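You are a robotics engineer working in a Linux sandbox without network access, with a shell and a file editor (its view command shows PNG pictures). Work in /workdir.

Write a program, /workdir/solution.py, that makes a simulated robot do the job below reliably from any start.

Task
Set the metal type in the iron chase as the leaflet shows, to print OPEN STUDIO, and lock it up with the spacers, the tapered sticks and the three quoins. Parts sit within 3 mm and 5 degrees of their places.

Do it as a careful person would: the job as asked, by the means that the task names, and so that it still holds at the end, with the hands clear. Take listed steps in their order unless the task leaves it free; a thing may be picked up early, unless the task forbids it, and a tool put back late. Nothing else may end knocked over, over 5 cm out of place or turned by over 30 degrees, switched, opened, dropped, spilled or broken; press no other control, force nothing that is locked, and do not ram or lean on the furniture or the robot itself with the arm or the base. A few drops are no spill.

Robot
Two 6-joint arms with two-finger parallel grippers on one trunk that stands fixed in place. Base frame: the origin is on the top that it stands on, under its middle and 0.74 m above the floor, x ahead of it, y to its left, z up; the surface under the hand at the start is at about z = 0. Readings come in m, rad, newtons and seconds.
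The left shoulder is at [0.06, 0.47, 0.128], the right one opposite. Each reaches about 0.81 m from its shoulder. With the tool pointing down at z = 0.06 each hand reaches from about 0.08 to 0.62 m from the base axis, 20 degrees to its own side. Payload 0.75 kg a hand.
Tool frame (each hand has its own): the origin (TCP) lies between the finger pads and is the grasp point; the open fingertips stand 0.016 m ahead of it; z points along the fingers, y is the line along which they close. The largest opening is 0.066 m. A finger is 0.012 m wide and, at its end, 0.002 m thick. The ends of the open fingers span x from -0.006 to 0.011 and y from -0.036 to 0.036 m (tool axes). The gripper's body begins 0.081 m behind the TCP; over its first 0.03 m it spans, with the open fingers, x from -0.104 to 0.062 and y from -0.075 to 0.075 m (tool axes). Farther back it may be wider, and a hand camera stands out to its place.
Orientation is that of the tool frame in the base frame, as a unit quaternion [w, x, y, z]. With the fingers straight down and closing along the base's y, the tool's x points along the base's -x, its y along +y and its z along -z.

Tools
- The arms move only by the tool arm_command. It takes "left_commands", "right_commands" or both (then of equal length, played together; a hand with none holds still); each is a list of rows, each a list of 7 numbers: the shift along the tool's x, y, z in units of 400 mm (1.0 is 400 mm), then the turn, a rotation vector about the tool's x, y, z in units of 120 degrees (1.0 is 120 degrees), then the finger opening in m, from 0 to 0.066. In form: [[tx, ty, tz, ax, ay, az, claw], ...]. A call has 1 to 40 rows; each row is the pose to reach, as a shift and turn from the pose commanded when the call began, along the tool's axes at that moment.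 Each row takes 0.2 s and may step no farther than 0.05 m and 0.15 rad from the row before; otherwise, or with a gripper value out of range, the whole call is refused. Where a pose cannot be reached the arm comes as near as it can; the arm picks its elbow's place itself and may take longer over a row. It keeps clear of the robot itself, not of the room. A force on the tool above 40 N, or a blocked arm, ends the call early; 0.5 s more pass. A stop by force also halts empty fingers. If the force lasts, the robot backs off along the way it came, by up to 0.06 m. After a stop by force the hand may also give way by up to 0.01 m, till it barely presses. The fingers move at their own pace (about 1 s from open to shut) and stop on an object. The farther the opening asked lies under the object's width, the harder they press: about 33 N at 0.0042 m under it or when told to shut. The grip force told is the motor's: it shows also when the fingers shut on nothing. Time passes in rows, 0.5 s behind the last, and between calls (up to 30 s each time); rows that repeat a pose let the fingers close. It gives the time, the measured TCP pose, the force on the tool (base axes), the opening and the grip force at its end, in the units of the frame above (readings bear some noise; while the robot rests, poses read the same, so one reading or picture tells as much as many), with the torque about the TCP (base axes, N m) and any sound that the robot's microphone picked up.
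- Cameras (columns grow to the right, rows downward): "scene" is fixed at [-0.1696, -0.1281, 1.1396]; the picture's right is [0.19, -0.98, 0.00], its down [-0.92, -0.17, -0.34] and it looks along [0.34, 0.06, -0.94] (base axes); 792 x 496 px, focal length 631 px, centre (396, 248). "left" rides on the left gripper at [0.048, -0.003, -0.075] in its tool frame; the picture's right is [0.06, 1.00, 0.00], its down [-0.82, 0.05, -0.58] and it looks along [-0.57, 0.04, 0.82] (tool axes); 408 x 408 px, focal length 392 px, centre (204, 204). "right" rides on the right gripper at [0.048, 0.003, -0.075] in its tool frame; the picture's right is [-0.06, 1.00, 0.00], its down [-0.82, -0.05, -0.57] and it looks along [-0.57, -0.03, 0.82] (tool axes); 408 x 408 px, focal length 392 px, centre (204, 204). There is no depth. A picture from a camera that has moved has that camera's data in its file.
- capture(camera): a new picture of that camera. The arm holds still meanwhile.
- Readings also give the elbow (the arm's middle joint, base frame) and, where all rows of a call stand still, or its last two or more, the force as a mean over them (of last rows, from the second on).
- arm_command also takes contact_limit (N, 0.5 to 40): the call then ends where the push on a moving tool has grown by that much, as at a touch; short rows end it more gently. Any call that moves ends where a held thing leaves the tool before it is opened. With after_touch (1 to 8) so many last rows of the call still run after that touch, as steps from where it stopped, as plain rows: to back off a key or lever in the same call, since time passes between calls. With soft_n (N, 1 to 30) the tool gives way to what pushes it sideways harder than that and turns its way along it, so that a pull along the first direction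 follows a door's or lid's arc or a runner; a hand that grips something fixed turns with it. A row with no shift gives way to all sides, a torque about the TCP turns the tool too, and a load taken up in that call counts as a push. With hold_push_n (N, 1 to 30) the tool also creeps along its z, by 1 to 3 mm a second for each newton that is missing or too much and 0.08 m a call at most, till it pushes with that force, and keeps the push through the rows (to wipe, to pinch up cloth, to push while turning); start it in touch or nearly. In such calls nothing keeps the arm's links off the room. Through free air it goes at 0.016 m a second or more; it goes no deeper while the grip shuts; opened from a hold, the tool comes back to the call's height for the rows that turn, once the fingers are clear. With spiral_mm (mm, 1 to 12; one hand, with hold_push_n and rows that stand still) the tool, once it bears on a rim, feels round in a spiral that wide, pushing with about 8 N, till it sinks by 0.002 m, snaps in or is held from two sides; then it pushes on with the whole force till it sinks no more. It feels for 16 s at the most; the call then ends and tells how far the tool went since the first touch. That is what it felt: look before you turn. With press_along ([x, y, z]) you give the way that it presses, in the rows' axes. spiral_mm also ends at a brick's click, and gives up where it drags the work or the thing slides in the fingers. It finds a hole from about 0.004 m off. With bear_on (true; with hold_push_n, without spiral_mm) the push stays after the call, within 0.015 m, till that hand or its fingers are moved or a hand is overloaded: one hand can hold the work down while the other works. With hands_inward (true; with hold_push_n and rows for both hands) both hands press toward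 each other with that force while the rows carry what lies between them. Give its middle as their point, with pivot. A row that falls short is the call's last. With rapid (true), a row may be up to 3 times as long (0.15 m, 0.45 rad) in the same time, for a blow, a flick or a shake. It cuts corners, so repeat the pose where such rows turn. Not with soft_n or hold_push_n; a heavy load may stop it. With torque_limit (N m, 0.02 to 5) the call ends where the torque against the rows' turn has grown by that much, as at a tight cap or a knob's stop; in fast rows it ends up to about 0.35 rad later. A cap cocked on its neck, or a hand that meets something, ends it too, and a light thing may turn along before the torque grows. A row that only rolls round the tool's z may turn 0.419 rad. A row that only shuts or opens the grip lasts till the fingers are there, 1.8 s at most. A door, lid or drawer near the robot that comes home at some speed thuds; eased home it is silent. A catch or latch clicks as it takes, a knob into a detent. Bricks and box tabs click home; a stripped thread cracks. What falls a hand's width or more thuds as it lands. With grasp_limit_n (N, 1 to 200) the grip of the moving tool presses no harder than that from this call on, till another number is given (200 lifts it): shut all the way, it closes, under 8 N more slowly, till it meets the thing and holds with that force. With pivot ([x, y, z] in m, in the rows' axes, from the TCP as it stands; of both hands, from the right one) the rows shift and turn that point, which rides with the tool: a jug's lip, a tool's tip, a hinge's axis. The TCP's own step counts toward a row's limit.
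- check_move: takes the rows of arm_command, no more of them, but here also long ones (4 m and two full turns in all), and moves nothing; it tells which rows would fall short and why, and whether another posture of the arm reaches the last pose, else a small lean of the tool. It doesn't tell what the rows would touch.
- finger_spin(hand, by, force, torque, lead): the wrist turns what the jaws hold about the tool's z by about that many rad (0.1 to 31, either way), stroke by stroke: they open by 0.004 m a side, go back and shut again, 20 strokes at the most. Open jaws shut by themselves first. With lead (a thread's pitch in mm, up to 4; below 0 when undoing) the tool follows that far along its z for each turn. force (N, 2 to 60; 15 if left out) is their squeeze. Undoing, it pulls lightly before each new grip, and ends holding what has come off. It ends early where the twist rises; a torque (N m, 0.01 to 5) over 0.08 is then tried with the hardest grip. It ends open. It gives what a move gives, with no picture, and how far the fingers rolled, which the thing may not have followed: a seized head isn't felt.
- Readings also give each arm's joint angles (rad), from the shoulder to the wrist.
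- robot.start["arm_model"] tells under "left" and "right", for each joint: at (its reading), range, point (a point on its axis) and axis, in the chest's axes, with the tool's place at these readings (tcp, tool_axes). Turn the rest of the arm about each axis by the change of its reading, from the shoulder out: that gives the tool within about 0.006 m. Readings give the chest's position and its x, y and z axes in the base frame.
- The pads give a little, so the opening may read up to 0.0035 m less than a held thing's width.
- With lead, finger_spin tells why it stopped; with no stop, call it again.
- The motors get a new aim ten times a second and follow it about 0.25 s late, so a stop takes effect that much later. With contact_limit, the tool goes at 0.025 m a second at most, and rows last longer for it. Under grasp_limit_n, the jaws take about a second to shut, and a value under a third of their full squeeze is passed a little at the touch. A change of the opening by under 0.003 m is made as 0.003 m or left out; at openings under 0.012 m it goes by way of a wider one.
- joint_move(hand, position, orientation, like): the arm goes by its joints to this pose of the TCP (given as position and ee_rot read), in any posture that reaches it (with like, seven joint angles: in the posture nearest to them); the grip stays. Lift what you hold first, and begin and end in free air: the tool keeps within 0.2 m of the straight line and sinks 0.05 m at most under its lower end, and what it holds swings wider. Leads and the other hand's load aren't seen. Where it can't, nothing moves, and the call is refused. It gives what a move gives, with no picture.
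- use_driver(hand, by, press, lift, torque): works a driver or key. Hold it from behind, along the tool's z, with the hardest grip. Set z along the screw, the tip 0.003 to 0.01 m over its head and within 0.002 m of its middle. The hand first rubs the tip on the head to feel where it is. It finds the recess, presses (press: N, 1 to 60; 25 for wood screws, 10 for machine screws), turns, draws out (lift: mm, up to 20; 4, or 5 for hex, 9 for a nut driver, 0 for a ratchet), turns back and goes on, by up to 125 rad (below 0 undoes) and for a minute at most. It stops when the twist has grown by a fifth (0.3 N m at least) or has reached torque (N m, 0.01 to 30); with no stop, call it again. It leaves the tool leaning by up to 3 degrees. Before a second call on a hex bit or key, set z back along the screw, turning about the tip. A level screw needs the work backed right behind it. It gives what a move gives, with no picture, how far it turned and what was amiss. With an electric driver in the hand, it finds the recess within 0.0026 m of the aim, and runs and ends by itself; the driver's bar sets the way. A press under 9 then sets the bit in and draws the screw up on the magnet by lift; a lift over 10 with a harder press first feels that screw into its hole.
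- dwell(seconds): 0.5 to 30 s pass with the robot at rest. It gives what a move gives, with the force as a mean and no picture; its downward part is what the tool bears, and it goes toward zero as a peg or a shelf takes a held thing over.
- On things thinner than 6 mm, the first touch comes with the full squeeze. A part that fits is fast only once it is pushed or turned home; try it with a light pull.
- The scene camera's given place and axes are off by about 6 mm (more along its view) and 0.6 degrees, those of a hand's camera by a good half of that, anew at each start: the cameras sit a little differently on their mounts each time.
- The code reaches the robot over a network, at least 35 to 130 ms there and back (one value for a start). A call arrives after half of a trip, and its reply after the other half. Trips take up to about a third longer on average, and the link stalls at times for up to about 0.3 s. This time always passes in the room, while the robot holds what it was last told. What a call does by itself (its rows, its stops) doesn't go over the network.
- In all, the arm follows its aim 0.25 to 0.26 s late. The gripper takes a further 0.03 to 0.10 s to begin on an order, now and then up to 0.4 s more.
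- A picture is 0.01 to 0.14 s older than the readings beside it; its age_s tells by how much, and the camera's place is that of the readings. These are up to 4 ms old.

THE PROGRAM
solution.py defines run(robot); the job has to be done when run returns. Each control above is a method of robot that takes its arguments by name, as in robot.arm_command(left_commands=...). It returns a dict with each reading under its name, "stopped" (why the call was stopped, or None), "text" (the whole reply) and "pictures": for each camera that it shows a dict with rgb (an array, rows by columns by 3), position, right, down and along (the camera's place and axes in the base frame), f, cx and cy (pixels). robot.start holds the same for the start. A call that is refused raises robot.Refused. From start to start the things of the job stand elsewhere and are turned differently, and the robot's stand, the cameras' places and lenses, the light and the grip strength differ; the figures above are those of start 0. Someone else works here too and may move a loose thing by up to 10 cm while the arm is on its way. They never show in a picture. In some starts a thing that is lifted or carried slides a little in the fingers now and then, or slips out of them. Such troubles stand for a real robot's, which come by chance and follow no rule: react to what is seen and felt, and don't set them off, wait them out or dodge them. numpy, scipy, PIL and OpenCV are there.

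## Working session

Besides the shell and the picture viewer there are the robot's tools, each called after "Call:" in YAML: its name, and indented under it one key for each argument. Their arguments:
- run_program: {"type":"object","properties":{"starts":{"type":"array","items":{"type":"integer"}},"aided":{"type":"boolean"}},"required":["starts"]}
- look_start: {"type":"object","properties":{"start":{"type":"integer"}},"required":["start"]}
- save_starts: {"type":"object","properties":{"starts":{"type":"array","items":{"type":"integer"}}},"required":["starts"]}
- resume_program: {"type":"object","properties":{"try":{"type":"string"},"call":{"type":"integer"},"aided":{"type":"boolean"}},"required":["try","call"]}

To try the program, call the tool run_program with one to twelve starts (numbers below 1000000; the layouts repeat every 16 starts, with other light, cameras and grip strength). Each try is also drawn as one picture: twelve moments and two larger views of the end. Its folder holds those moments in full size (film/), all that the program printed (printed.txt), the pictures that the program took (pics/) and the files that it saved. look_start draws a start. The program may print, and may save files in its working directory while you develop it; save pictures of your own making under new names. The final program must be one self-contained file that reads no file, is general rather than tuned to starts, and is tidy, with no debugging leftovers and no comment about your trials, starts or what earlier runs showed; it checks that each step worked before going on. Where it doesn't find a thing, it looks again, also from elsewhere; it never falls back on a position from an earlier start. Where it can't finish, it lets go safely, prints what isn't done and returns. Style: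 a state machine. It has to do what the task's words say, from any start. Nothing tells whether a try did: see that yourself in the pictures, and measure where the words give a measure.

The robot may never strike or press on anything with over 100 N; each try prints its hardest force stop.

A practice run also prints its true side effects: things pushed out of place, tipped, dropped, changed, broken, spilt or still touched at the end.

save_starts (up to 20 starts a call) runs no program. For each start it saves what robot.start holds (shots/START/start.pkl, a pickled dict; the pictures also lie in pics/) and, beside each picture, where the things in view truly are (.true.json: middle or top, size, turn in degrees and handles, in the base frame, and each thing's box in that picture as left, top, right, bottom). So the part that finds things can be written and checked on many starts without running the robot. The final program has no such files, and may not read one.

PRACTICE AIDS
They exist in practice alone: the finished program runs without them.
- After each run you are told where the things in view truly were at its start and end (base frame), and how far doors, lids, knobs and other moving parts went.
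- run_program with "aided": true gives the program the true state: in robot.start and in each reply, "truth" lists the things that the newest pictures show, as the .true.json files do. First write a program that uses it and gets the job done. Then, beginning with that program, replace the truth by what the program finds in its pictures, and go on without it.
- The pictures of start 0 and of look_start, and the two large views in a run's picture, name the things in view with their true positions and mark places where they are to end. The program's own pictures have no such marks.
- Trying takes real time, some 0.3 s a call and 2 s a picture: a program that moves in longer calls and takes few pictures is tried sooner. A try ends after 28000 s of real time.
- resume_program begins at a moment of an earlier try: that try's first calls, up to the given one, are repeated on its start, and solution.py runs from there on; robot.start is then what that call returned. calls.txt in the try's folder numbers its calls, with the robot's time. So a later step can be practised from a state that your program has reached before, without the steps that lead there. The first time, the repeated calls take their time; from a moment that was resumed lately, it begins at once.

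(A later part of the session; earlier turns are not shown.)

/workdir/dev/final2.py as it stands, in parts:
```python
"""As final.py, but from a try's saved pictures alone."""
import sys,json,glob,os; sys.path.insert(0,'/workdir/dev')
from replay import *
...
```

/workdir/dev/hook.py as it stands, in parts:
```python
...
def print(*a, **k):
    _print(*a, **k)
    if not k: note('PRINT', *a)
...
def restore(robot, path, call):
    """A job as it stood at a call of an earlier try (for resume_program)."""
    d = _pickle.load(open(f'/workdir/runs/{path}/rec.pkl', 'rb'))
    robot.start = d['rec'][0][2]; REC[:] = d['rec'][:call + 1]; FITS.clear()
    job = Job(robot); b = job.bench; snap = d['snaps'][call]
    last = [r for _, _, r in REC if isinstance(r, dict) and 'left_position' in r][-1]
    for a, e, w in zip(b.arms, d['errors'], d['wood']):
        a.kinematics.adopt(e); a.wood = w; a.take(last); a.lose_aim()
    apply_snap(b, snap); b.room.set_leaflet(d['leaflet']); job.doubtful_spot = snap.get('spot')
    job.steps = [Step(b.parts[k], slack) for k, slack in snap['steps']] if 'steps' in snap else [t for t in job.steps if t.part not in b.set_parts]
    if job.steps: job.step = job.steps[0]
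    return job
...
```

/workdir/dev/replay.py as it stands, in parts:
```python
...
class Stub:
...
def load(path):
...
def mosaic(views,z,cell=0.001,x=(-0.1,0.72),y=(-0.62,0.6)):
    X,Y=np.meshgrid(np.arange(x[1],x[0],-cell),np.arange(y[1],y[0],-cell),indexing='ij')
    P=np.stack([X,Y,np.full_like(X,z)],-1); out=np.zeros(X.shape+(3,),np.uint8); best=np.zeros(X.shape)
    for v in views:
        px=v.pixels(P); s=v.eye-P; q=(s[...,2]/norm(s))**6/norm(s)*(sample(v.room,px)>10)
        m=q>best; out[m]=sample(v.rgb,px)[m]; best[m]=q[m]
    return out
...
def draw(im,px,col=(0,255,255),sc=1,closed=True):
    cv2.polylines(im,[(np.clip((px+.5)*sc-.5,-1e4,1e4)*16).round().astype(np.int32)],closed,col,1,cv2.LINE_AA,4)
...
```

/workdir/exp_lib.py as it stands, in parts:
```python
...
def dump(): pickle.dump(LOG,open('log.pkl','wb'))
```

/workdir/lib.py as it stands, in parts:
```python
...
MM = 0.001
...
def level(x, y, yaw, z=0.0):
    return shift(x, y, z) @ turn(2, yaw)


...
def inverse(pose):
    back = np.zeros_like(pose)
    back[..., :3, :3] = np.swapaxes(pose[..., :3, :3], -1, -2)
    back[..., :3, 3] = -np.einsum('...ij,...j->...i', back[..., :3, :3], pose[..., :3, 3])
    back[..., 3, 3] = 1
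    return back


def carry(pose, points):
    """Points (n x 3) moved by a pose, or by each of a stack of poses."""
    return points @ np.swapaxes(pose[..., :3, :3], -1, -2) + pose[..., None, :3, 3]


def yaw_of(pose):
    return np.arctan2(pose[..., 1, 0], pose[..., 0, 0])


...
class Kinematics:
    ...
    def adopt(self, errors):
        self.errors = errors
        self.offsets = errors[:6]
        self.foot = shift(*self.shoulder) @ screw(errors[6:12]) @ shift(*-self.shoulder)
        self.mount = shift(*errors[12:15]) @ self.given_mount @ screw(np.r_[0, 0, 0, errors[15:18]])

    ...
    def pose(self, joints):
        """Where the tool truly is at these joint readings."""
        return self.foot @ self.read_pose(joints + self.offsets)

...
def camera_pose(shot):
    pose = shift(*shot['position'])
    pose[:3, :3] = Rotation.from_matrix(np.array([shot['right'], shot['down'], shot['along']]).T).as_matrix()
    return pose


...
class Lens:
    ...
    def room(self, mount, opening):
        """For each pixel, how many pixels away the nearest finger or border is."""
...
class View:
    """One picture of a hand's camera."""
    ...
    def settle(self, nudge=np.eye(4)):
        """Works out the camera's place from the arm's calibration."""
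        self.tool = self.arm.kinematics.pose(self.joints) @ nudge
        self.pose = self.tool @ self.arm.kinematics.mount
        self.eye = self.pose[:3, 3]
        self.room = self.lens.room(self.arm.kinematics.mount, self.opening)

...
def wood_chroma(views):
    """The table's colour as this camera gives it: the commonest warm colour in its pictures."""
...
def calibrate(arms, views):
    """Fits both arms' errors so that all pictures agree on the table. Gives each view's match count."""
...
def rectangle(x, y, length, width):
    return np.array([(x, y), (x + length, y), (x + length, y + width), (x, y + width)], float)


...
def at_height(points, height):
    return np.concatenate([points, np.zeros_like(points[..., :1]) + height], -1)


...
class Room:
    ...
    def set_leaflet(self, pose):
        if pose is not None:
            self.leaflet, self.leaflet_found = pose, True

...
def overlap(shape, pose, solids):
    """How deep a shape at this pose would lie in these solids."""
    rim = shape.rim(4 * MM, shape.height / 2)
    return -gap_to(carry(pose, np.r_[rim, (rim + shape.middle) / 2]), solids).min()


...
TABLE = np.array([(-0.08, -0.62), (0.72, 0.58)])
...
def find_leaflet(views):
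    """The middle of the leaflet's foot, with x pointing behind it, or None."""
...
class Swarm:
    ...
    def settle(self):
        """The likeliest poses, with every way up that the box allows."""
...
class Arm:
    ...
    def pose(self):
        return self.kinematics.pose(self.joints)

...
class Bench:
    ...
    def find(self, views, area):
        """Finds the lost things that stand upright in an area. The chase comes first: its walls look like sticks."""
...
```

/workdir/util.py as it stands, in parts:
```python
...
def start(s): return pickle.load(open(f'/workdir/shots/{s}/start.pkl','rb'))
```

View /workdir/view/a.png

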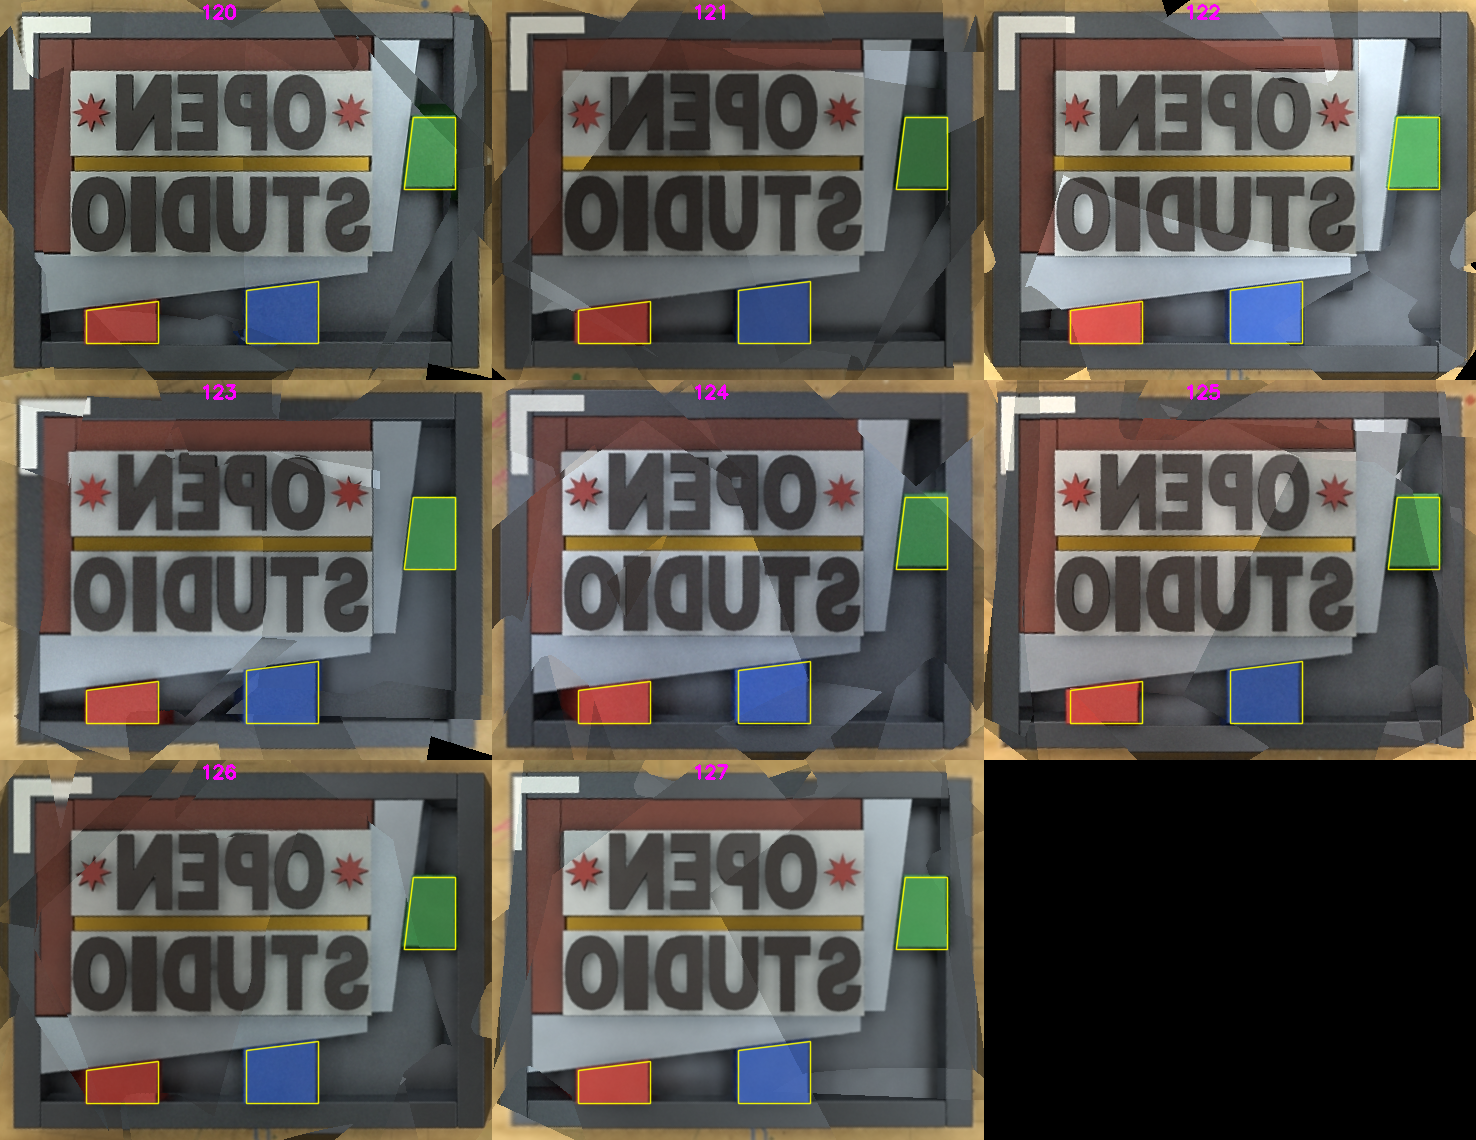

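View /workdir/view/b.png

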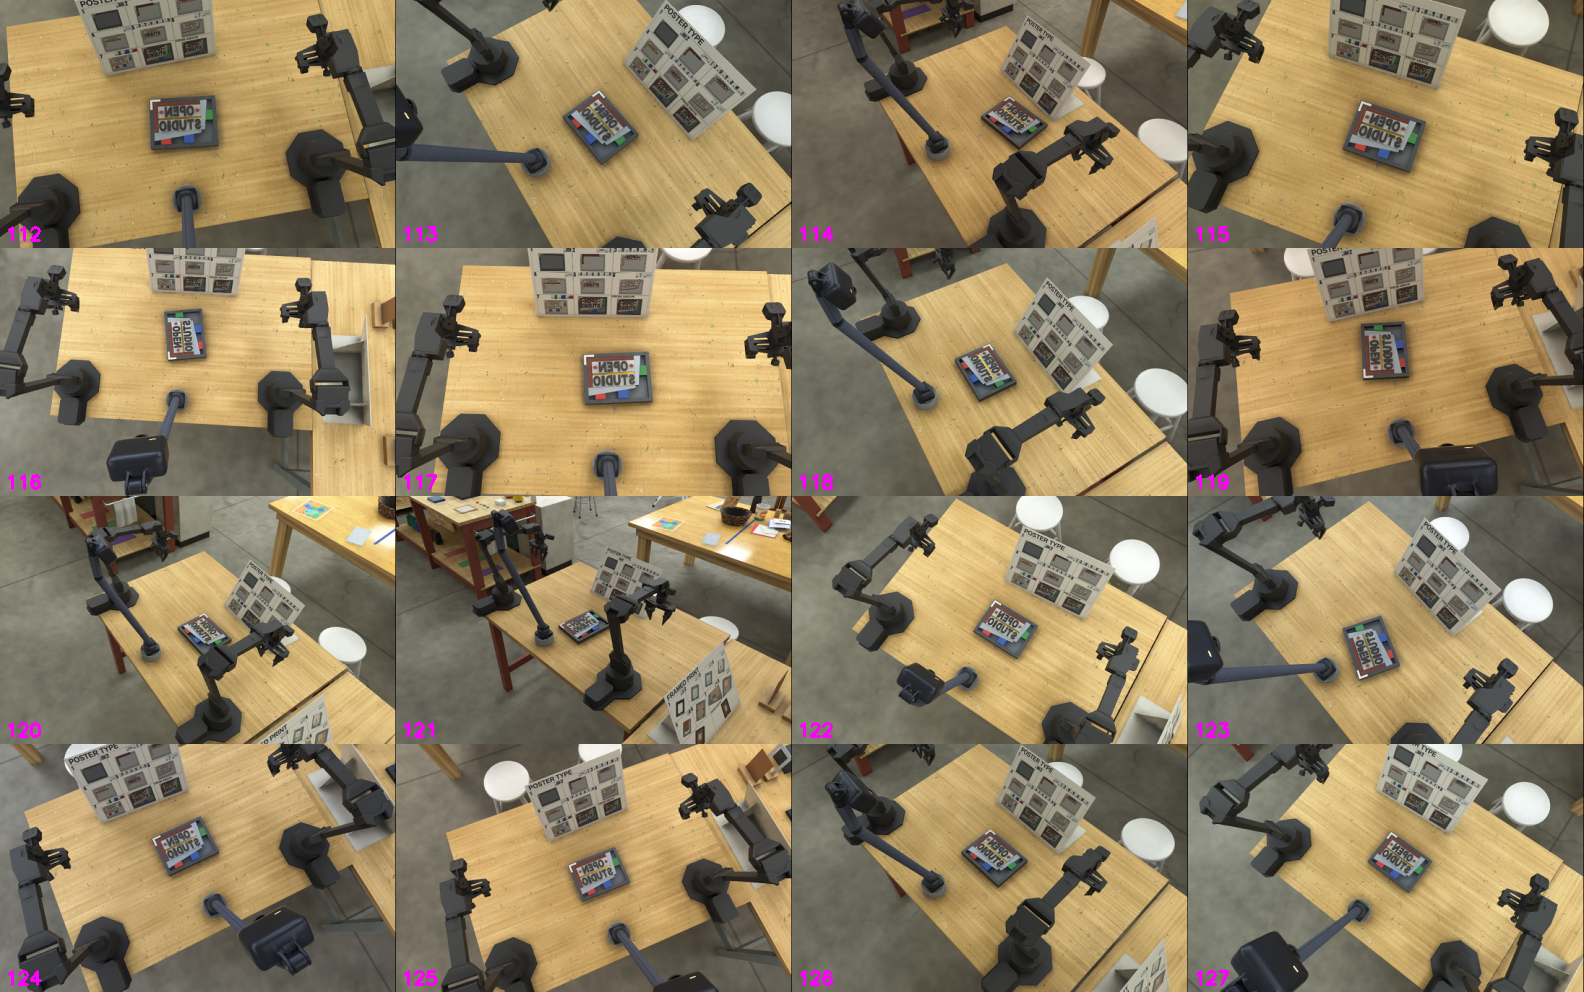

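Call:
run_program:
  starts: [4000,15217,28322,39411,50532,61653,72774,83895]
  aided: false

```text
start 4000: the program ran to its end; ended at 1467 s after 879 calls; force stops 0; side effects: none; picture: runs/045_start4000/film.png
truly, at the start (base frame, m): iron chase middle [0.266, -0.03, 0.012], turned -96.0 degrees; short spacer bar middle [0.331, -0.285, 0.008], turned -46.0 degrees; long spacer bar middle [0.112, 0.076, 0.008], turned 69.0 degrees; star block middle [0.383, 0.244, 0.012], turned -139.0 degrees; letter n block middle [0.3, 0.299, 0.012], turned -86.0 degrees; letter e block middle [0.277, 0.377, 0.012], turned -88.0 degrees; letter p block middle [0.278, 0.139, 0.012], turned 16.0 degrees; letter o block middle [0.451, 0.355, 0.012], turned 67.0 degrees; star block middle [0.18, 0.356, 0.012], turned -48.0 degrees; letter o block middle [0.037, 0.273, 0.012], turned -76.0 degrees; letter i block middle [0.103, -0.114, 0.012], turned -99.0 degrees; letter u block middle [0.374, 0.183, 0.012], turned 60.0 degrees; letter t block middle [0.182, 0.279, 0.012], turned 81.0 degrees; letter s block middle [0.094, 0.292, 0.012], turned -171.0 degrees; thin spacer strip middle [0.471, -0.43, 0.008], turned 81.0 degrees; long tapered stick middle [0.153, -0.353, 0.008], turned 165.0 degrees
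truly, at the end (base frame, m): iron chase middle [0.266, -0.03, 0.012], turned -96.0 degrees; short spacer bar middle [0.299, 0.063, 0.016], turned 84.0 degrees; long spacer bar middle [0.335, -0.024, 0.016], turned 84.0 degrees; star block middle [0.313, 0.042, 0.02], turned -96.0 degrees; letter n block middle [0.31, 0.016, 0.02], turned 84.0 degrees; letter e block middle [0.307, -0.01, 0.02], turned -96.0 degrees; letter p block middle [0.305, -0.034, 0.02], turned -96.0 degrees; letter o block middle [0.263, 0.044, 0.02], turned 84.0 degrees; star block middle [0.299, -0.085, 0.02], turned 84.0 degrees; letter o block middle [0.302, -0.06, 0.02], turned 84.0 degrees; letter i block middle [0.26, 0.022, 0.02], turned -96.0 degrees; letter d block middle [0.258, 0.001, 0.02], turned -96.0 degrees; letter u block middle [0.255, -0.026, 0.02], turned -96.0 degrees; letter t block middle [0.252, -0.053, 0.02], turned -96.0 degrees; letter s block middle [0.25, -0.079, 0.02], turned -96.0 degrees; thin spacer strip middle [0.281, -0.019, 0.016], turned 84.0 degrees
Trouble: the P block is not where it was.
Trouble: the left hand was stopped on its way: stopped in row 8 (left hand): the held thing left the tool; the commanded pose is now the measured one.
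The forme is set and locked up.

start 15217: the program ran to its end; ended at 1776 s after 1006 calls; force stops 0; side effects: none; picture: runs/045_start15217/film.png
truly, at the start (base frame, m): iron chase middle [0.274, -0.011, 0.012], turned -85.0 degrees; short spacer bar middle [0.148, -0.233, 0.008], turned -77.0 degrees; long spacer bar middle [0.296, -0.24, 0.008], turned 169.0 degrees; star block middle [0.194, 0.24, 0.012], turned -134.0 degrees; letter n block middle [0.473, 0.255, 0.012], turned -69.0 degrees; letter e block middle [0.289, 0.412, 0.012], turned -121.0 degrees; letter p block middle [0.293, 0.203, 0.012], turned 38.0 degrees; letter o block middle [0.396, 0.434, 0.012], turned 176.0 degrees; star block middle [0.459, 0.04, 0.012], turned -130.0 degrees; letter o block middle [0.334, 0.292, 0.012], turned 152.0 degrees; letter i block middle [0.193, 0.423, 0.012], turned -2.0 degrees; letter d block middle [0.493, 0.401, 0.012], turned 137.0 degrees; letter u block middle [0.228, 0.319, 0.012], turned -176.0 degrees; letter t block middle [0.086, 0.06, 0.012], turned -28.0 degrees; letter s block middle [0.404, 0.249, 0.012], turned 57.0 degrees; thin spacer strip middle [0.165, -0.304, 0.008], turned 3.0 degrees
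truly, at the end (base frame, m): iron chase middle [0.274, -0.011, 0.012], turned -85.0 degrees; short spacer bar middle [0.288, 0.087, 0.016], turned 95.0 degrees; long spacer bar middle [0.341, 0.008, 0.016], turned -85.0 degrees; star block middle [0.306, 0.069, 0.02], turned -85.0 degrees; letter n block middle [0.308, 0.043, 0.02], turned 95.0 degrees; letter e block middle [0.31, 0.017, 0.02], turned -85.0 degrees; letter p block middle [0.312, -0.007, 0.02], turned -85.0 degrees; letter o block middle [0.256, 0.061, 0.02], turned -85.0 degrees; star block middle [0.317, -0.059, 0.02], turned -85.0 degrees; letter o block middle [0.315, -0.033, 0.02], turned 95.0 degrees; letter i block middle [0.258, 0.039, 0.02], turned -85.0 degrees; letter d block middle [0.26, 0.018, 0.02], turned -85.0 degrees; letter u block middle [0.262, -0.009, 0.02], turned -85.0 degrees; letter t block middle [0.265, -0.036, 0.02], turned -85.0 degrees; letter s block middle [0.267, -0.062, 0.02], turned -85.0 degrees; thin spacer strip middle [0.286, 0.003, 0.016], turned 95.0 degrees
Trouble: the left hand was stopped on its way: stopped in row 9 (left hand): the held thing left the tool; the commanded pose is now the measured one.
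Trouble: the star block is not where it was.
Trouble: the star block is not where it was.
The forme is set and locked up.

start 28322: the program ran to its end; ended at 1460 s after 869 calls; force stops 0; side effects: none; picture: runs/045_start28322/film.png
truly, at the start (base frame, m): iron chase middle [0.353, -0.05, 0.012], turned -80.0 degrees; short spacer bar middle [0.205, -0.313, 0.008], turned 32.0 degrees; long spacer bar middle [0.334, -0.294, 0.008], turned -94.0 degrees; star block middle [0.329, 0.277, 0.012], turned 105.0 degrees; letter n block middle [0.348, 0.137, 0.012], turned 62.0 degrees; letter e block middle [0.129, 0.313, 0.012], turned -137.0 degrees; letter p block middle [0.185, -0.133, 0.012], turned -175.0 degrees; letter o block middle [0.223, 0.143, 0.012], turned -67.0 degrees; star block middle [0.429, 0.271, 0.012], turned 90.0 degrees; letter o block middle [0.151, 0.219, 0.012], turned -127.0 degrees; letter i block middle [0.1, 0.008, 0.012], turned -165.0 degrees; letter d block middle [0.296, 0.343, 0.012], turned 125.0 degrees; letter u block middle [0.457, 0.337, 0.012], turned 14.0 degrees; letter t block middle [0.401, 0.46, 0.012], turned 153.0 degrees; letter s block middle [0.349, 0.215, 0.012], turned 35.0 degrees; thin spacer strip middle [0.507, -0.22, 0.008], turned 7.0 degrees
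truly, at the end (base frame, m): iron chase middle [0.353, -0.049, 0.012], turned -80.0 degrees; short spacer bar middle [0.358, 0.049, 0.016], turned 100.0 degrees; long spacer bar middle [0.417, -0.025, 0.016], turned -80.0 degrees; star block middle [0.377, 0.033, 0.02], turned -80.0 degrees; letter n block middle [0.382, 0.007, 0.02], turned 100.0 degrees; letter e block middle [0.386, -0.019, 0.02], turned -80.0 degrees; letter p block middle [0.39, -0.042, 0.02], turned -80.0 degrees; letter o block middle [0.395, -0.069, 0.02], turned -80.0 degrees; star block middle [0.399, -0.094, 0.02], turned 100.0 degrees; letter o block middle [0.329, 0.021, 0.02], turned -80.0 degrees; letter i block middle [0.332, -0.001, 0.02], turned 100.0 degrees; letter d block middle [0.336, -0.022, 0.02], turned -80.0 degrees; letter u block middle [0.341, -0.049, 0.02], turned -80.0 degrees; letter t block middle [0.345, -0.076, 0.02], turned -80.0 degrees; letter s block middle [0.35, -0.101, 0.02], turned -80.0 degrees; thin spacer strip middle [0.364, -0.034, 0.016], turned 100.0 degrees
The forme is set and locked up.

start 39411: the program ran to its end; ended at 1479 s after 879 calls; force stops 0; side effects: none; picture: runs/045_start39411/film.png
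truly, at the start (base frame, m): iron chase middle [0.294, -0.013, 0.012], turned -89.0 degrees; short spacer bar middle [0.173, -0.252, 0.008], turned -112.0 degrees; long spacer bar middle [0.077, -0.08, 0.008], turned -89.0 degrees; star block middle [0.045, 0.275, 0.012], turned 101.0 degrees; letter n block middle [0.16, 0.244, 0.012], turned -67.0 degrees; letter e block middle [0.344, 0.299, 0.012], turned -13.0 degrees; letter p block middle [0.115, 0.068, 0.012], turned 14.0 degrees; letter o block middle [0.354, 0.433, 0.012], turned 84.0 degrees; star block middle [0.418, 0.302, 0.012], turned 127.0 degrees; letter o block middle [0.241, 0.208, 0.012], turned 128.0 degrees; letter i block middle [0.422, 0.126, 0.012], turned 56.0 degrees; letter d block middle [0.39, 0.185, 0.012], turned -110.0 degrees; letter u block middle [0.32, 0.168, 0.012], turned 117.0 degrees; letter t block middle [0.149, -0.051, 0.012], turned -162.0 degrees; letter s block middle [0.274, 0.367, 0.012], turned 166.0 degrees; thin spacer strip middle [0.487, -0.207, 0.008], turned -92.0 degrees
truly, at the end (base frame, m): iron chase middle [0.294, -0.013, 0.012], turned -89.0 degrees; short spacer bar middle [0.315, 0.083, 0.016], turned -89.0 degrees; long spacer bar middle [0.362, 0.001, 0.016], turned -89.0 degrees; star block middle [0.331, 0.064, 0.02], turned -89.0 degrees; letter n block middle [0.332, 0.038, 0.02], turned -89.0 degrees; letter e block middle [0.332, 0.012, 0.02], turned -89.0 degrees; letter p block middle [0.332, -0.012, 0.02], turned -89.0 degrees; letter o block middle [0.281, 0.06, 0.02], turned 91.0 degrees; star block middle [0.333, -0.064, 0.02], turned 91.0 degrees; letter o block middle [0.333, -0.039, 0.02], turned 91.0 degrees; letter i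 block middle [0.282, 0.038, 0.02], turned 91.0 degrees; letter d block middle [0.282, 0.017, 0.02], turned -89.0 degrees; letter u block middle [0.282, -0.011, 0.02], turned -89.0 degrees; letter t block middle [0.282, -0.038, 0.02], turned -89.0 degrees; letter s block middle [0.283, -0.063, 0.02], turned -89.0 degrees; thin spacer strip middle [0.307, 0.0, 0.016], turned 91.0 degrees
The forme is set and locked up.

start 50532: the program ran to its end; ended at 1407 s after 875 calls; force stops 0; side effects: none; picture: runs/045_start50532/film.png
truly, at the start (base frame, m): iron chase middle [0.312, -0.015, 0.012], turned 9.0 degrees; short spacer bar middle [0.403, -0.242, 0.008], turned 105.0 degrees; long spacer bar middle [0.251, -0.177, 0.008], turned -10.0 degrees; star block middle [0.271, 0.169, 0.012], turned -132.0 degrees; letter n block middle [0.128, -0.08, 0.012], turned 20.0 degrees; letter e block middle [0.467, 0.168, 0.012], turned 23.0 degrees; letter o block middle [0.48, 0.256, 0.012], turned -146.0 degrees; star block middle [0.349, 0.22, 0.012], turned 47.0 degrees; letter o block middle [0.262, 0.468, 0.012], turned -102.0 degrees; letter i block middle [0.025, 0.227, 0.012], turned -4.0 degrees; letter d block middle [0.074, 0.074, 0.012], turned -73.0 degrees; letter u block middle [0.2, 0.138, 0.012], turned 123.0 degrees; letter t block middle [0.169, 0.221, 0.012], turned 144.0 degrees; letter s block middle [0.407, 0.149, 0.012], turned -162.0 degrees; thin spacer strip middle [0.373, -0.306, 0.008], turned 179.0 degrees; long tapered stick middle [0.054, -0.26, 0.008], turned -115.0 degrees
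truly, at the end (base frame, m): iron chase middle [0.312, -0.015, 0.012], turned 9.0 degrees; short spacer bar middle [0.213, -0.007, 0.016], turned -171.0 degrees; long spacer bar middle [0.289, 0.05, 0.016], turned -171.0 degrees; star block middle [0.23, 0.012, 0.02], turned 9.0 degrees; letter n block middle [0.256, 0.015, 0.02], turned -171.0 degrees; letter e block middle [0.282, 0.019, 0.02], turned 9.0 degrees; letter p block middle [0.305, 0.023, 0.02], turned 9.0 degrees; letter o block middle [0.241, -0.037, 0.02], turned 9.0 degrees; star block middle [0.357, 0.031, 0.02], turned -171.0 degrees; letter o block middle [0.332, 0.027, 0.02], turned 9.0 degrees; letter i block middle [0.263, -0.034, 0.02], turned -171.0 degrees; letter d block middle [0.284, -0.031, 0.02], turned 9.0 degrees; letter u block middle [0.311, -0.027, 0.02], turned 9.0 degrees; letter t block middle [0.338, -0.023, 0.02], turned 9.0 degrees; letter s block middle [0.363, -0.019, 0.02], turned 9.0 degrees; thin spacer strip middle [0.297, -0.004, 0.016], turned 9.0 degrees
Trouble: the right hand was stopped on its way: stopped in row 5 (right hand): the held thing left the tool; the commanded pose is now the measured one.
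The forme is set and locked up.

start 61653: the program ran to its end; ended at 1509 s after 903 calls; force stops 0; side effects: none; picture: runs/045_start61653/film.png
truly, at the start (base frame, m): iron chase middle [0.301, -0.032, 0.012], turned -86.0 degrees; short spacer bar middle [0.155, -0.203, 0.008], turned 16.0 degrees; long spacer bar middle [0.34, -0.21, 0.008], turned -16.0 degrees; star block middle [0.068, 0.091, 0.012], turned 153.0 degrees; letter n block middle [0.333, 0.479, 0.012], turned 6.0 degrees; letter e block middle [0.226, 0.295, 0.012], turned -129.0 degrees; letter p block middle [0.202, 0.368, 0.012], turned 84.0 degrees; letter o block middle [0.436, 0.148, 0.012], turned 80.0 degrees; star block middle [0.137, 0.065, 0.012], turned -59.0 degrees; letter o block middle [0.385, 0.292, 0.012], turned -143.0 degrees; letter i block middle [0.117, 0.236, 0.012], turned 18.0 degrees; letter d block middle [0.46, 0.283, 0.012], turned -106.0 degrees; letter u block middle [0.359, 0.138, 0.012], turned 168.0 degrees; letter t block middle [0.507, 0.389, 0.012], turned 5.0 degrees; letter s block middle [0.143, 0.122, 0.012], turned -86.0 degrees; thin spacer strip middle [0.298, -0.299, 0.008], turned 22.0 degrees
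truly, at the end (base frame, m): iron chase middle [0.301, -0.032, 0.012], turned -86.0 degrees; short spacer bar middle [0.316, 0.065, 0.016], turned -86.0 degrees; long spacer bar middle [0.368, -0.015, 0.016], turned 94.0 degrees; star block middle [0.343, -0.081, 0.02], turned 94.0 degrees; letter n block middle [0.336, 0.021, 0.02], turned -86.0 degrees; letter e block middle [0.338, -0.006, 0.02], turned -86.0 degrees; letter p block middle [0.339, -0.029, 0.02], turned -86.0 degrees; letter o block middle [0.284, 0.04, 0.02], turned 94.0 degrees; star block middle [0.334, 0.047, 0.02], turned 94.0 degrees; letter o block middle [0.341, -0.056, 0.02], turned -86.0 degrees; letter i block middle [0.286, 0.018, 0.02], turned 94.0 degrees; letter d block middle [0.287, -0.003, 0.02], turned -86.0 degrees; letter u block middle [0.289, -0.031, 0.02], turned -86.0 degrees; letter t block middle [0.291, -0.058, 0.02], turned -86.0 degrees; letter s block middle [0.293, -0.083, 0.02], turned -86.0 degrees; thin spacer strip middle [0.313, -0.018, 0.016], turned 94.0 degrees
Trouble: the right hand was stopped on its way: stopped in row 7 (right hand): the held thing left the tool; the commanded pose is now the measured one.
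The forme is set and locked up.

start 72774: the program ran to its end; ended at 2234 s after 1093 calls; force stops 0; side effects: none; picture: runs/045_start72774/film.png
truly, at the start (base frame, m): iron chase middle [0.28, -0.005, 0.012], turned -91.0 degrees; short spacer bar middle [0.141, -0.256, 0.008], turned -90.0 degrees; long spacer bar middle [0.339, -0.206, 0.008], turned 2.0 degrees; star block middle [0.186, 0.27, 0.012], turned -88.0 degrees; letter n block middle [0.516, 0.186, 0.012], turned -42.0 degrees; letter e block middle [0.361, 0.403, 0.012], turned 51.0 degrees; letter p block middle [0.433, 0.275, 0.012], turned -10.0 degrees; letter o block middle [0.141, -0.054, 0.012], turned -99.0 degrees; star block middle [0.198, 0.321, 0.012], turned -138.0 degrees; letter o block middle [0.067, 0.093, 0.012], turned 2.0 degrees; letter i block middle [0.115, 0.322, 0.012], turned 147.0 degrees; letter d block middle [0.349, 0.224, 0.012], turned 39.0 degrees; letter u block middle [0.231, 0.177, 0.012], turned 40.0 degrees; letter t block middle [0.453, 0.114, 0.012], turned 20.0 degrees; letter s block middle [0.275, 0.303, 0.012], turned 133.0 degrees; thin spacer strip middle [0.448, -0.195, 0.008], turned -79.0 degrees
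truly, at the end (base frame, m): iron chase middle [0.28, -0.005, 0.012], turned -91.0 degrees; short spacer bar middle [0.141, -0.256, 0.008], turned -90.0 degrees; long spacer bar middle [0.339, -0.206, 0.008], turned 2.0 degrees; star block middle [0.186, 0.27, 0.012], turned -88.0 degrees; letter n block middle [0.516, 0.186, 0.012], turned -42.0 degrees; letter e block middle [0.361, 0.403, 0.012], turned 51.0 degrees; letter p block middle [0.433, 0.275, 0.012], turned -10.0 degrees; letter o block middle [0.141, -0.054, 0.012], turned -99.0 degrees; star block middle [0.198, 0.321, 0.012], turned -138.0 degrees; letter o block middle [0.067, 0.093, 0.012], turned 2.0 degrees; letter i block middle [0.115, 0.322, 0.012], turned 147.0 degrees; letter d block middle [0.349, 0.224, 0.012], turned 39.0 degrees; letter u block middle [0.231, 0.177, 0.012], turned 40.0 degrees; letter t block middle [0.453, 0.114, 0.012], turned 20.0 degrees; letter s block middle [0.275, 0.303, 0.012], turned 133.0 degrees; thin spacer strip middle [0.448, -0.195, 0.008], turned -79.0 degrees
Trouble: the N block is nowhere to be seen.
Trouble: the N block is nowhere to be seen.
Trouble: the N block is nowhere to be seen.
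Trouble: the N block is nowhere to be seen.
Not done: short spacer, long spacer, star block, N block, E block, P block, O block, star block, thin strip, O block, I block, D block, U block, T block, S block, short stick, long stick, green quoin, red quoin, blue quoin.

start 83895: the program ran to its end; ended at 1200 s after 744 calls; force stops 0; side effects: none; picture: runs/045_start83895/film.png
truly, at the start (base frame, m): iron chase middle [0.334, -0.015, 0.012], turned -9.0 degrees; short spacer bar middle [0.224, -0.496, 0.008], turned -97.0 degrees; long spacer bar middle [0.203, -0.19, 0.008], turned 165.0 degrees; star block middle [0.122, 0.148, 0.012], turned -109.0 degrees; letter n block middle [0.263, 0.44, 0.012], turned 10.0 degrees; letter e block middle [0.149, 0.072, 0.012], turned 67.0 degrees; letter p block middle [0.424, 0.357, 0.012], turned 0.0 degrees; letter o block middle [0.012, 0.146, 0.012], turned -70.0 degrees; star block middle [0.265, 0.374, 0.012], turned 140.0 degrees; letter o block middle [0.122, 0.351, 0.012], turned -71.0 degrees; letter i block middle [0.343, 0.381, 0.012], turned 128.0 degrees; letter d block middle [0.466, 0.295, 0.012], turned -86.0 degrees; letter u block middle [0.18, 0.25, 0.012], turned -171.0 degrees; letter t block middle [0.399, 0.14, 0.012], turned 135.0 degrees; letter s block middle [0.414, 0.223, 0.012], turned 24.0 degrees; thin spacer strip middle [0.265, -0.273, 0.008], turned -18.0 degrees
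truly, at the end (base frame, m): iron chase middle [0.334, -0.015, 0.012], turned -9.0 degrees; short spacer bar middle [0.243, 0.023, 0.016], turned -9.0 degrees; long spacer bar middle [0.332, 0.055, 0.016], turned -9.0 degrees; star block middle [0.391, 0.015, 0.02], turned -9.0 degrees; letter n block middle [0.29, 0.032, 0.02], turned 171.0 degrees; letter e block middle [0.317, 0.027, 0.02], turned -9.0 degrees; letter p block middle [0.34, 0.023, 0.02], turned -9.0 degrees; letter o block middle [0.366, 0.019, 0.02], turned -9.0 degrees; star block middle [0.265, 0.036, 0.02], turned -9.0 degrees; letter o block middle [0.26, -0.014, 0.02], turned 171.0 degrees; letter i block middle [0.282, -0.018, 0.02], turned -9.0 degrees; letter d block middle [0.303, -0.021, 0.02], turned -9.0 degrees; letter u block middle [0.33, -0.026, 0.02], turned -9.0 degrees; letter t block middle [0.356, -0.03, 0.02], turned -9.0 degrees; letter s block middle [0.382, -0.034, 0.02], turned -9.0 degrees; thin spacer strip middle [0.324, 0.001, 0.016], turned 171.0 degrees
The forme is set and locked up.
```

Call:
save_starts:
  starts: [4000,15217,28322,39411,50532,61653,72774,83895]

```text
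shots/4000: start.pkl, pics/000_scene.true.json, pics/000_right.true.json, pics/000_left.true.json
shots/15217: start.pkl, pics/000_scene.true.json, pics/000_right.true.json, pics/000_left.true.json
shots/28322: start.pkl, pics/000_scene.true.json, pics/000_right.true.json, pics/000_left.true.json
shots/39411: start.pkl, pics/000_scene.true.json, pics/000_right.true.json, pics/000_left.true.json
shots/50532: start.pkl, pics/000_scene.true.json, pics/000_right.true.json, pics/000_left.true.json
shots/61653: start.pkl, pics/000_scene.true.json, pics/000_right.true.json, pics/000_left.true.json
shots/72774: start.pkl, pics/000_scene.true.json, pics/000_right.true.json, pics/000_left.true.json
shots/83895: start.pkl, pics/000_scene.true.json, pics/000_right.true.json, pics/000_left.true.json
```

View /workdir/runs/045_start72774/film/11_2234s.png

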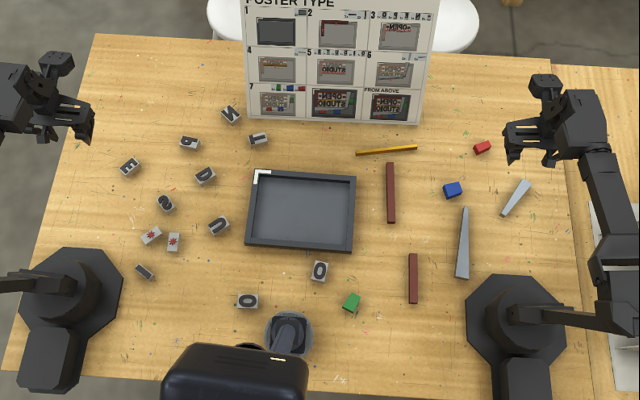

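```bash
cd /workdir
ls runs/045_start72774/film; ls runs/045_start72774/pics | wc -l
```

```text
00_0s.png
01_49s.png
02_97s.png
03_191s.png
04_309s.png
05_483s.png
06_803s.png
07_1001s.png
08_1243s.png
09_1541s.png
10_1898s.png
11_2234s.png
840
```

```bash
cd /workdir; cat > dev/pics.py <<'EOF'
"""Views of a try from its saved pictures alone."""
import sys,json,glob,os; sys.path.insert(0,'/workdir/dev')
from replay import *
def frompics(r,count=28):
    n=r.rstrip('/').split('start')[-1]
    rob=Stub(); rob.start=pickle.load(open(f'/workdir/shots/{n}/start.pkl','rb'))
    b=Bench(rob); arms={a.hand:a for a in b.arms}
    fs=sorted([f for f in glob.glob(r+'/pics/*.json') if not os.path.basename(f).startswith('000')],key=lambda f:int(os.path.basename(f).split('_')[0]))
    def view(f):
        s=json.load(open(f)); s['rgb']=cv2.imread(f[:-5]+'.png')[...,::-1].copy(); a=arms[f[:-5].split('_')[-1]]
        a.read=camera_pose(s)@inverse(a.kinematics.given_mount); a.width=0.066
        v=View(a,s); v.n=os.path.basename(f)[:-5]; return v
    first=[view(f) for f in fs[:count]]
    for a in b.arms: a.wood=wood_chroma([v for v in first if v.arm is a])
    m=calibrate(b.arms,first)
    return b,first,fs,view
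EOF
cat > t.py <<'EOF'
import sys; sys.path.insert(0,'/workdir/dev')
from pics import *
for r in ('runs/045_start72774','runs/041_start118'):
    b,views,fs,view=frompics(r)
    L=find_leaflet(views); print(r,'leaflet',None if L is None else (L[:2,3],np.degrees(yaw_of(L))))
    b.room.set_leaflet(L); b.find(views,TABLE); print([p.name for p in b.lost])
    N=b.parts[3]; pose=level(0.516,0.186,np.radians(-42)); print('overlap',overlap(N.shape,pose,b.room.solids), carry(inverse(b.room.leaflet),carry(pose,N.shape.corners[:4])))
    im=mosaic(views,0.002,0.001,(0.3,0.72),(-0.4,0.4))
    P=carry(b.room.leaflet,at_height(rectangle(0,-0.22,0.25,0.44),0)); draw(im,np.c_[(0.4-P[:,1])/0.001,(0.72-P[:,0])/0.001])
    cv2.imwrite('view/%s.png'%r[-3:],im[...,::-1])
cv2.imwrite('view/a.png',np.vstack([cv2.imread('view/774.png'),cv2.imread('view/118.png')]))
EOF
python3 t.py
```

```text
runs/045_start72774 leaflet (array([ 0.515, -0.012]), np.float64(-0.999999992253633))
['N block']
overlap 0.01 [[-0.028  0.2    0.   ]
 [ 0.004  0.173  0.   ]
 [ 0.024  0.196  0.   ]
 [-0.008  0.223  0.   ]]
runs/041_start118 leaflet (array([ 0.513, -0.087]), np.float64(-0.999999992253633))
[]
overlap -0.02791289468430927 [[-0.027  0.275  0.   ]
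 [ 0.004  0.248  0.   ]
 [ 0.024  0.271  0.   ]
 [-0.008  0.298  0.   ]]
```

View /workdir/view/a.png

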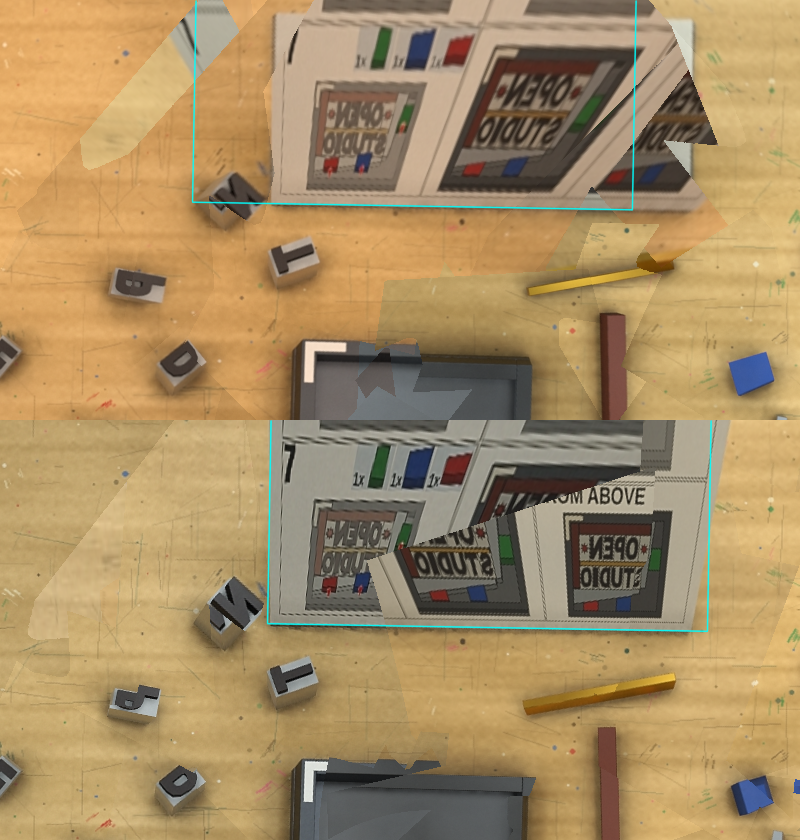

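```bash
cd /workdir; ls -d runs/* | wc -l; for r in runs/*; do n=${r##*start}; if [ -d $r/pics ] && [ $(ls $r/pics | wc -l) -gt 70 ]; then echo -n "${r##*/} "; fi; done; echo; ls shots | tr '\n' ' '; ls runs/*/rec.pkl | wc -l; ls runs/*/rec.pkl | sed 's/.*runs\///;s/\/rec.pkl//' | tr '\n' ' '
```

```text
138
006_start0 006_start4 008_start0 008_start4 008_start8 009_start0 017_start1 017_start2 017_start3 017_start4 019_start10 019_start12 019_start13 019_start14 019_start15 019_start3 019_start5 019_start6 019_start7 019_start8 021_start11 021_start12 021_start2 021_start6 021_start8 021_start9 023_start11 023_start12 023_start2 023_start6 023_start8 023_start9 025_start16 025_start17 025_start19 025_start20 025_start21 025_start23 025_start26 025_start29 029_start30 029_start47 029_start52 029_start60 029_start71 029_start73 030_start15 030_start36 030_start39 030_start47 030_start48 030_start52 030_start53 030_start87 032_start47 033_start33 033_start34 033_start35 033_start37 033_start38 033_start40 034_start34 034_start41 034_start42 034_start43 034_start44 034_start45 034_start46 034_start87 036_start46 037_start34 037_start45 037_start49 037_start50 037_start51 037_start54 037_start55 037_start56 038_start57 038_start58 038_start59 038_start61 038_start62 038_start63 038_start64 038_start68 039_start58 040_start65 040_start66 040_start67 040_start69 040_start70 040_start72 040_start76 040_start80 041_start112 041_start113 041_start114 041_start115 041_start116 041_start117 041_start118 041_start119 043_start120 043_start121 043_start122 043_start123 043_start124 043_start125 043_start126 043_start127 045_start15217 045_start28322 045_start39411 045_start4000 045_start50532 045_start61653 045_start72774 045_start83895 
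0 1 10 11 112 113 114 115 116 117 118 119 12 120 121 122 123 124 125 126 127 13 14 15 15217 2 28322 3 32 33 34 35 36 37 38 39 39411 4 40 4000 41 42 43 44 45 46 47 48 49 5 50 50532 51 52 53 54 55 56 57 58 59 6 60 61 61653 62 63 64 65 66 67 68 69 7 70 71 72 72774 73 74 75 76 77 78 79 8 80 81 82 83 83895 84 85 86 87 88 89 9 90 91 105
008_start0 008_start4 008_start8 009_start0 010_start0 011_start0 012_start0 013_start0 014_start0 015_start0 016_start0 017_start1 017_start2 017_start3 017_start4 018_start3 019_start10 019_start12 019_start13 019_start14 019_start15 019_start3 019_start5 019_start6 019_start7 019_start8 020_start0 021_start11 021_start12 021_start2 021_start6 021_start8 021_start9 023_start11 023_start12 023_start2 023_start6 023_start8 023_start9 024_start6 025_start16 025_start17 025_start19 025_start20 025_start21 025_start23 025_start26 025_start29 029_start30 029_start47 029_start52 029_start60 029_start71 029_start73 030_start15 030_start36 030_start39 030_start47 030_start48 030_start52 030_start53 030_start87 031_start47 032_start47 033_start33 033_start34 033_start35 033_start37 033_start38 033_start40 034_start34 034_start41 034_start42 034_start43 034_start44 034_start45 034_start46 034_start87 035_start43 036_start46 037_start34 037_start45 037_start49 037_start50 037_start51 037_start54 037_start55 037_start56 038_start57 038_start58 038_start59 038_start61 038_start62 038_start63 038_start64 038_start68 039_start58 040_start65 040_start66 040_start67 040_start69 040_start70 040_start72 040_start76 040_start80 
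```

Call:
save_starts:
  starts: [16,17,19,20,21,23,26,29,30]

```text
shots/16: start.pkl, pics/000_scene.true.json, pics/000_right.true.json, pics/000_left.true.json
shots/17: start.pkl, pics/000_scene.true.json, pics/000_right.true.json, pics/000_left.true.json
shots/19: start.pkl, pics/000_scene.true.json, pics/000_right.true.json, pics/000_left.true.json
shots/20: start.pkl, pics/000_scene.true.json, pics/000_right.true.json, pics/000_left.true.json
shots/21: start.pkl, pics/000_scene.true.json, pics/000_right.true.json, pics/000_left.true.json
shots/23: start.pkl, pics/000_scene.true.json, pics/000_right.true.json, pics/000_left.true.json
shots/26: start.pkl, pics/000_scene.true.json, pics/000_right.true.json, pics/000_left.true.json
shots/29: start.pkl, pics/000_scene.true.json, pics/000_right.true.json, pics/000_left.true.json
shots/30: start.pkl, pics/000_scene.true.json, pics/000_right.true.json, pics/000_left.true.json
```

```bash
cd /workdir; mkdir -p cache; cat > t.py <<'EOF'
import sys; sys.path.insert(0,'/workdir/dev')
from pics import *
cv2.setNumThreads(1)
runs={}
for r in sorted(glob.glob('runs/*')):
    if r[5:8]>='019' and len(glob.glob(r+'/pics/*.png'))>60: runs.setdefault(int(r.split('start')[-1]),r)
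for n,r in list(runs.items())[int(sys.argv[1])::2]:
    if os.path.exists(f'cache/{n}.pkl'): continue
    try:
        b,views,fs,view=frompics(r)
    except Exception as e: print(r,'ERR',e); continue
    L=find_leaflet(views)
    pickle.dump(dict(run=r,errors=[a.kinematics.errors for a in b.arms],wood=[a.wood for a in b.arms],tools=[v.tool for v in views],L=L),open(f'cache/{n}.pkl','wb'))
EOF
cat >> dev/pics.py <<'EOF'
def cached(n):
    d=pickle.load(open(f'/workdir/cache/{n}.pkl','rb')); r='/workdir/'+d['run']
    rob=Stub(); rob.start=pickle.load(open(f'/workdir/shots/{n}/start.pkl','rb'))
    b=Bench(rob); arms={a.hand:a for a in b.arms}
    for a,e,w in zip(b.arms,d['errors'],d['wood']): a.kinematics.adopt(e); a.wood=w
    fs=sorted([f for f in glob.glob(r+'/pics/*.json') if not os.path.basename(f).startswith('000')],key=lambda f:int(os.path.basename(f).split('_')[0]))
    def view(f):
        s=json.load(open(f)); s['rgb']=cv2.imread(f[:-5]+'.png')[...,::-1].copy(); a=arms[f[:-5].split('_')[-1]]
        a.read=camera_pose(s)@inverse(a.kinematics.given_mount); a.width=0.066
        v=View(a,s); v.n=os.path.basename(f)[:-5]; return v
    views=[view(f) for f in fs[:len(d['tools'])]]
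    for v,t in zip(views,d['tools']): v.settle(inverse(v.arm.kinematics.pose(v.joints))@t)
    return b,views,d,fs,view
def cachedstarts(): return sorted([int(os.path.basename(f)[:-4]) for f in glob.glob('/workdir/cache/*.pkl')],key=lambda n:(n%16,n))
EOF
(OMP_NUM_THREADS=1 OPENBLAS_NUM_THREADS=1 python3 t.py 0 & OMP_NUM_THREADS=1 OPENBLAS_NUM_THREADS=1 python3 t.py 1; wait) 2>&1 | tail; python3 - <<'EOF'
import sys; sys.path.insert(0,'/workdir/dev')
from pics import *
rows={}
for n in cachedstarts():
    L=pickle.load(open(f'/workdir/cache/{n}.pkl','rb'))['L']
    rows.setdefault(n%16,[]).append(f'{n}:'+('None' if L is None else '%.0f,%.0f,%.1f'%(*L[:2,3]/MM,np.degrees(yaw_of(L)))))
for k,v in rows.items(): print(k,' '.join(v))
EOF
```

```text
0 16:504,16,2.5 48:504,25,2.5 64:504,25,2.5 80:506,19,2.5 112:506,27,2.5 4000:504,18,3.0
1 17:None 49:527,-33,3.0 65:528,-32,3.5 113:528,-45,3.5 15217:528,-33,3.5
2 2:506,67,0.0 34:504,70,0.5 50:503,78,0.0 66:504,66,0.5 114:504,67,0.5 28322:504,66,0.5
3 3:518,103,3.0 19:518,82,3.0 35:518,91,3.0 51:518,93,2.0 67:519,78,2.0 115:519,78,2.5 39411:519,84,2.0
4 20:531,4,0.0 36:530,-36,0.0 52:528,-35,0.5 68:528,-36,0.5 116:530,-36,0.0 50532:528,-41,0.5
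5 5:539,57,1.5 21:540,61,1.0 53:540,64,1.0 69:540,58,1.0 117:540,69,1.0 61653:540,57,1.0
6 6:513,-86,-1.0 38:513,-86,-1.0 54:513,-87,-1.0 70:513,-84,-1.5 118:513,-87,-1.0 72774:515,-12,-1.0
7 7:525,-27,1.0 23:525,-20,1.5 39:525,-21,1.5 55:525,-23,1.5 71:525,-29,0.5 87:525,-29,1.5 119:525,-20,1.5 83895:525,-30,1.0
8 8:518,-126,-4.0 56:518,-131,-4.0 72:516,-140,-4.0 120:516,-134,-3.5
9 9:513,-38,0.5 41:512,-41,0.5 57:513,-29,0.5 73:513,-30,0.5 121:513,-30,0.5
10 10:507,-89,4.5 26:507,-99,4.5 42:507,-99,4.5 58:507,-96,4.5 122:509,-99,4.5
11 11:528,-35,-4.5 43:528,-41,-4.0 59:525,-45,-3.5 123:527,-41,-4.0
12 12:531,69,-3.5 44:531,76,-3.0 60:530,19,-3.0 76:531,66,-3.5 124:531,69,-3.5
13 13:531,-72,2.0 29:531,-81,2.0 45:530,4,2.0 61:531,-81,2.0 125:531,-72,2.0
14 14:516,-41,-1.0 30:516,-23,-1.0 46:515,-47,-1.5 62:516,-50,-1.5 126:516,-50,-1.5
15 15:527,81,3.0 47:528,79,2.5 63:528,78,3.0 127:525,78,3.0
```

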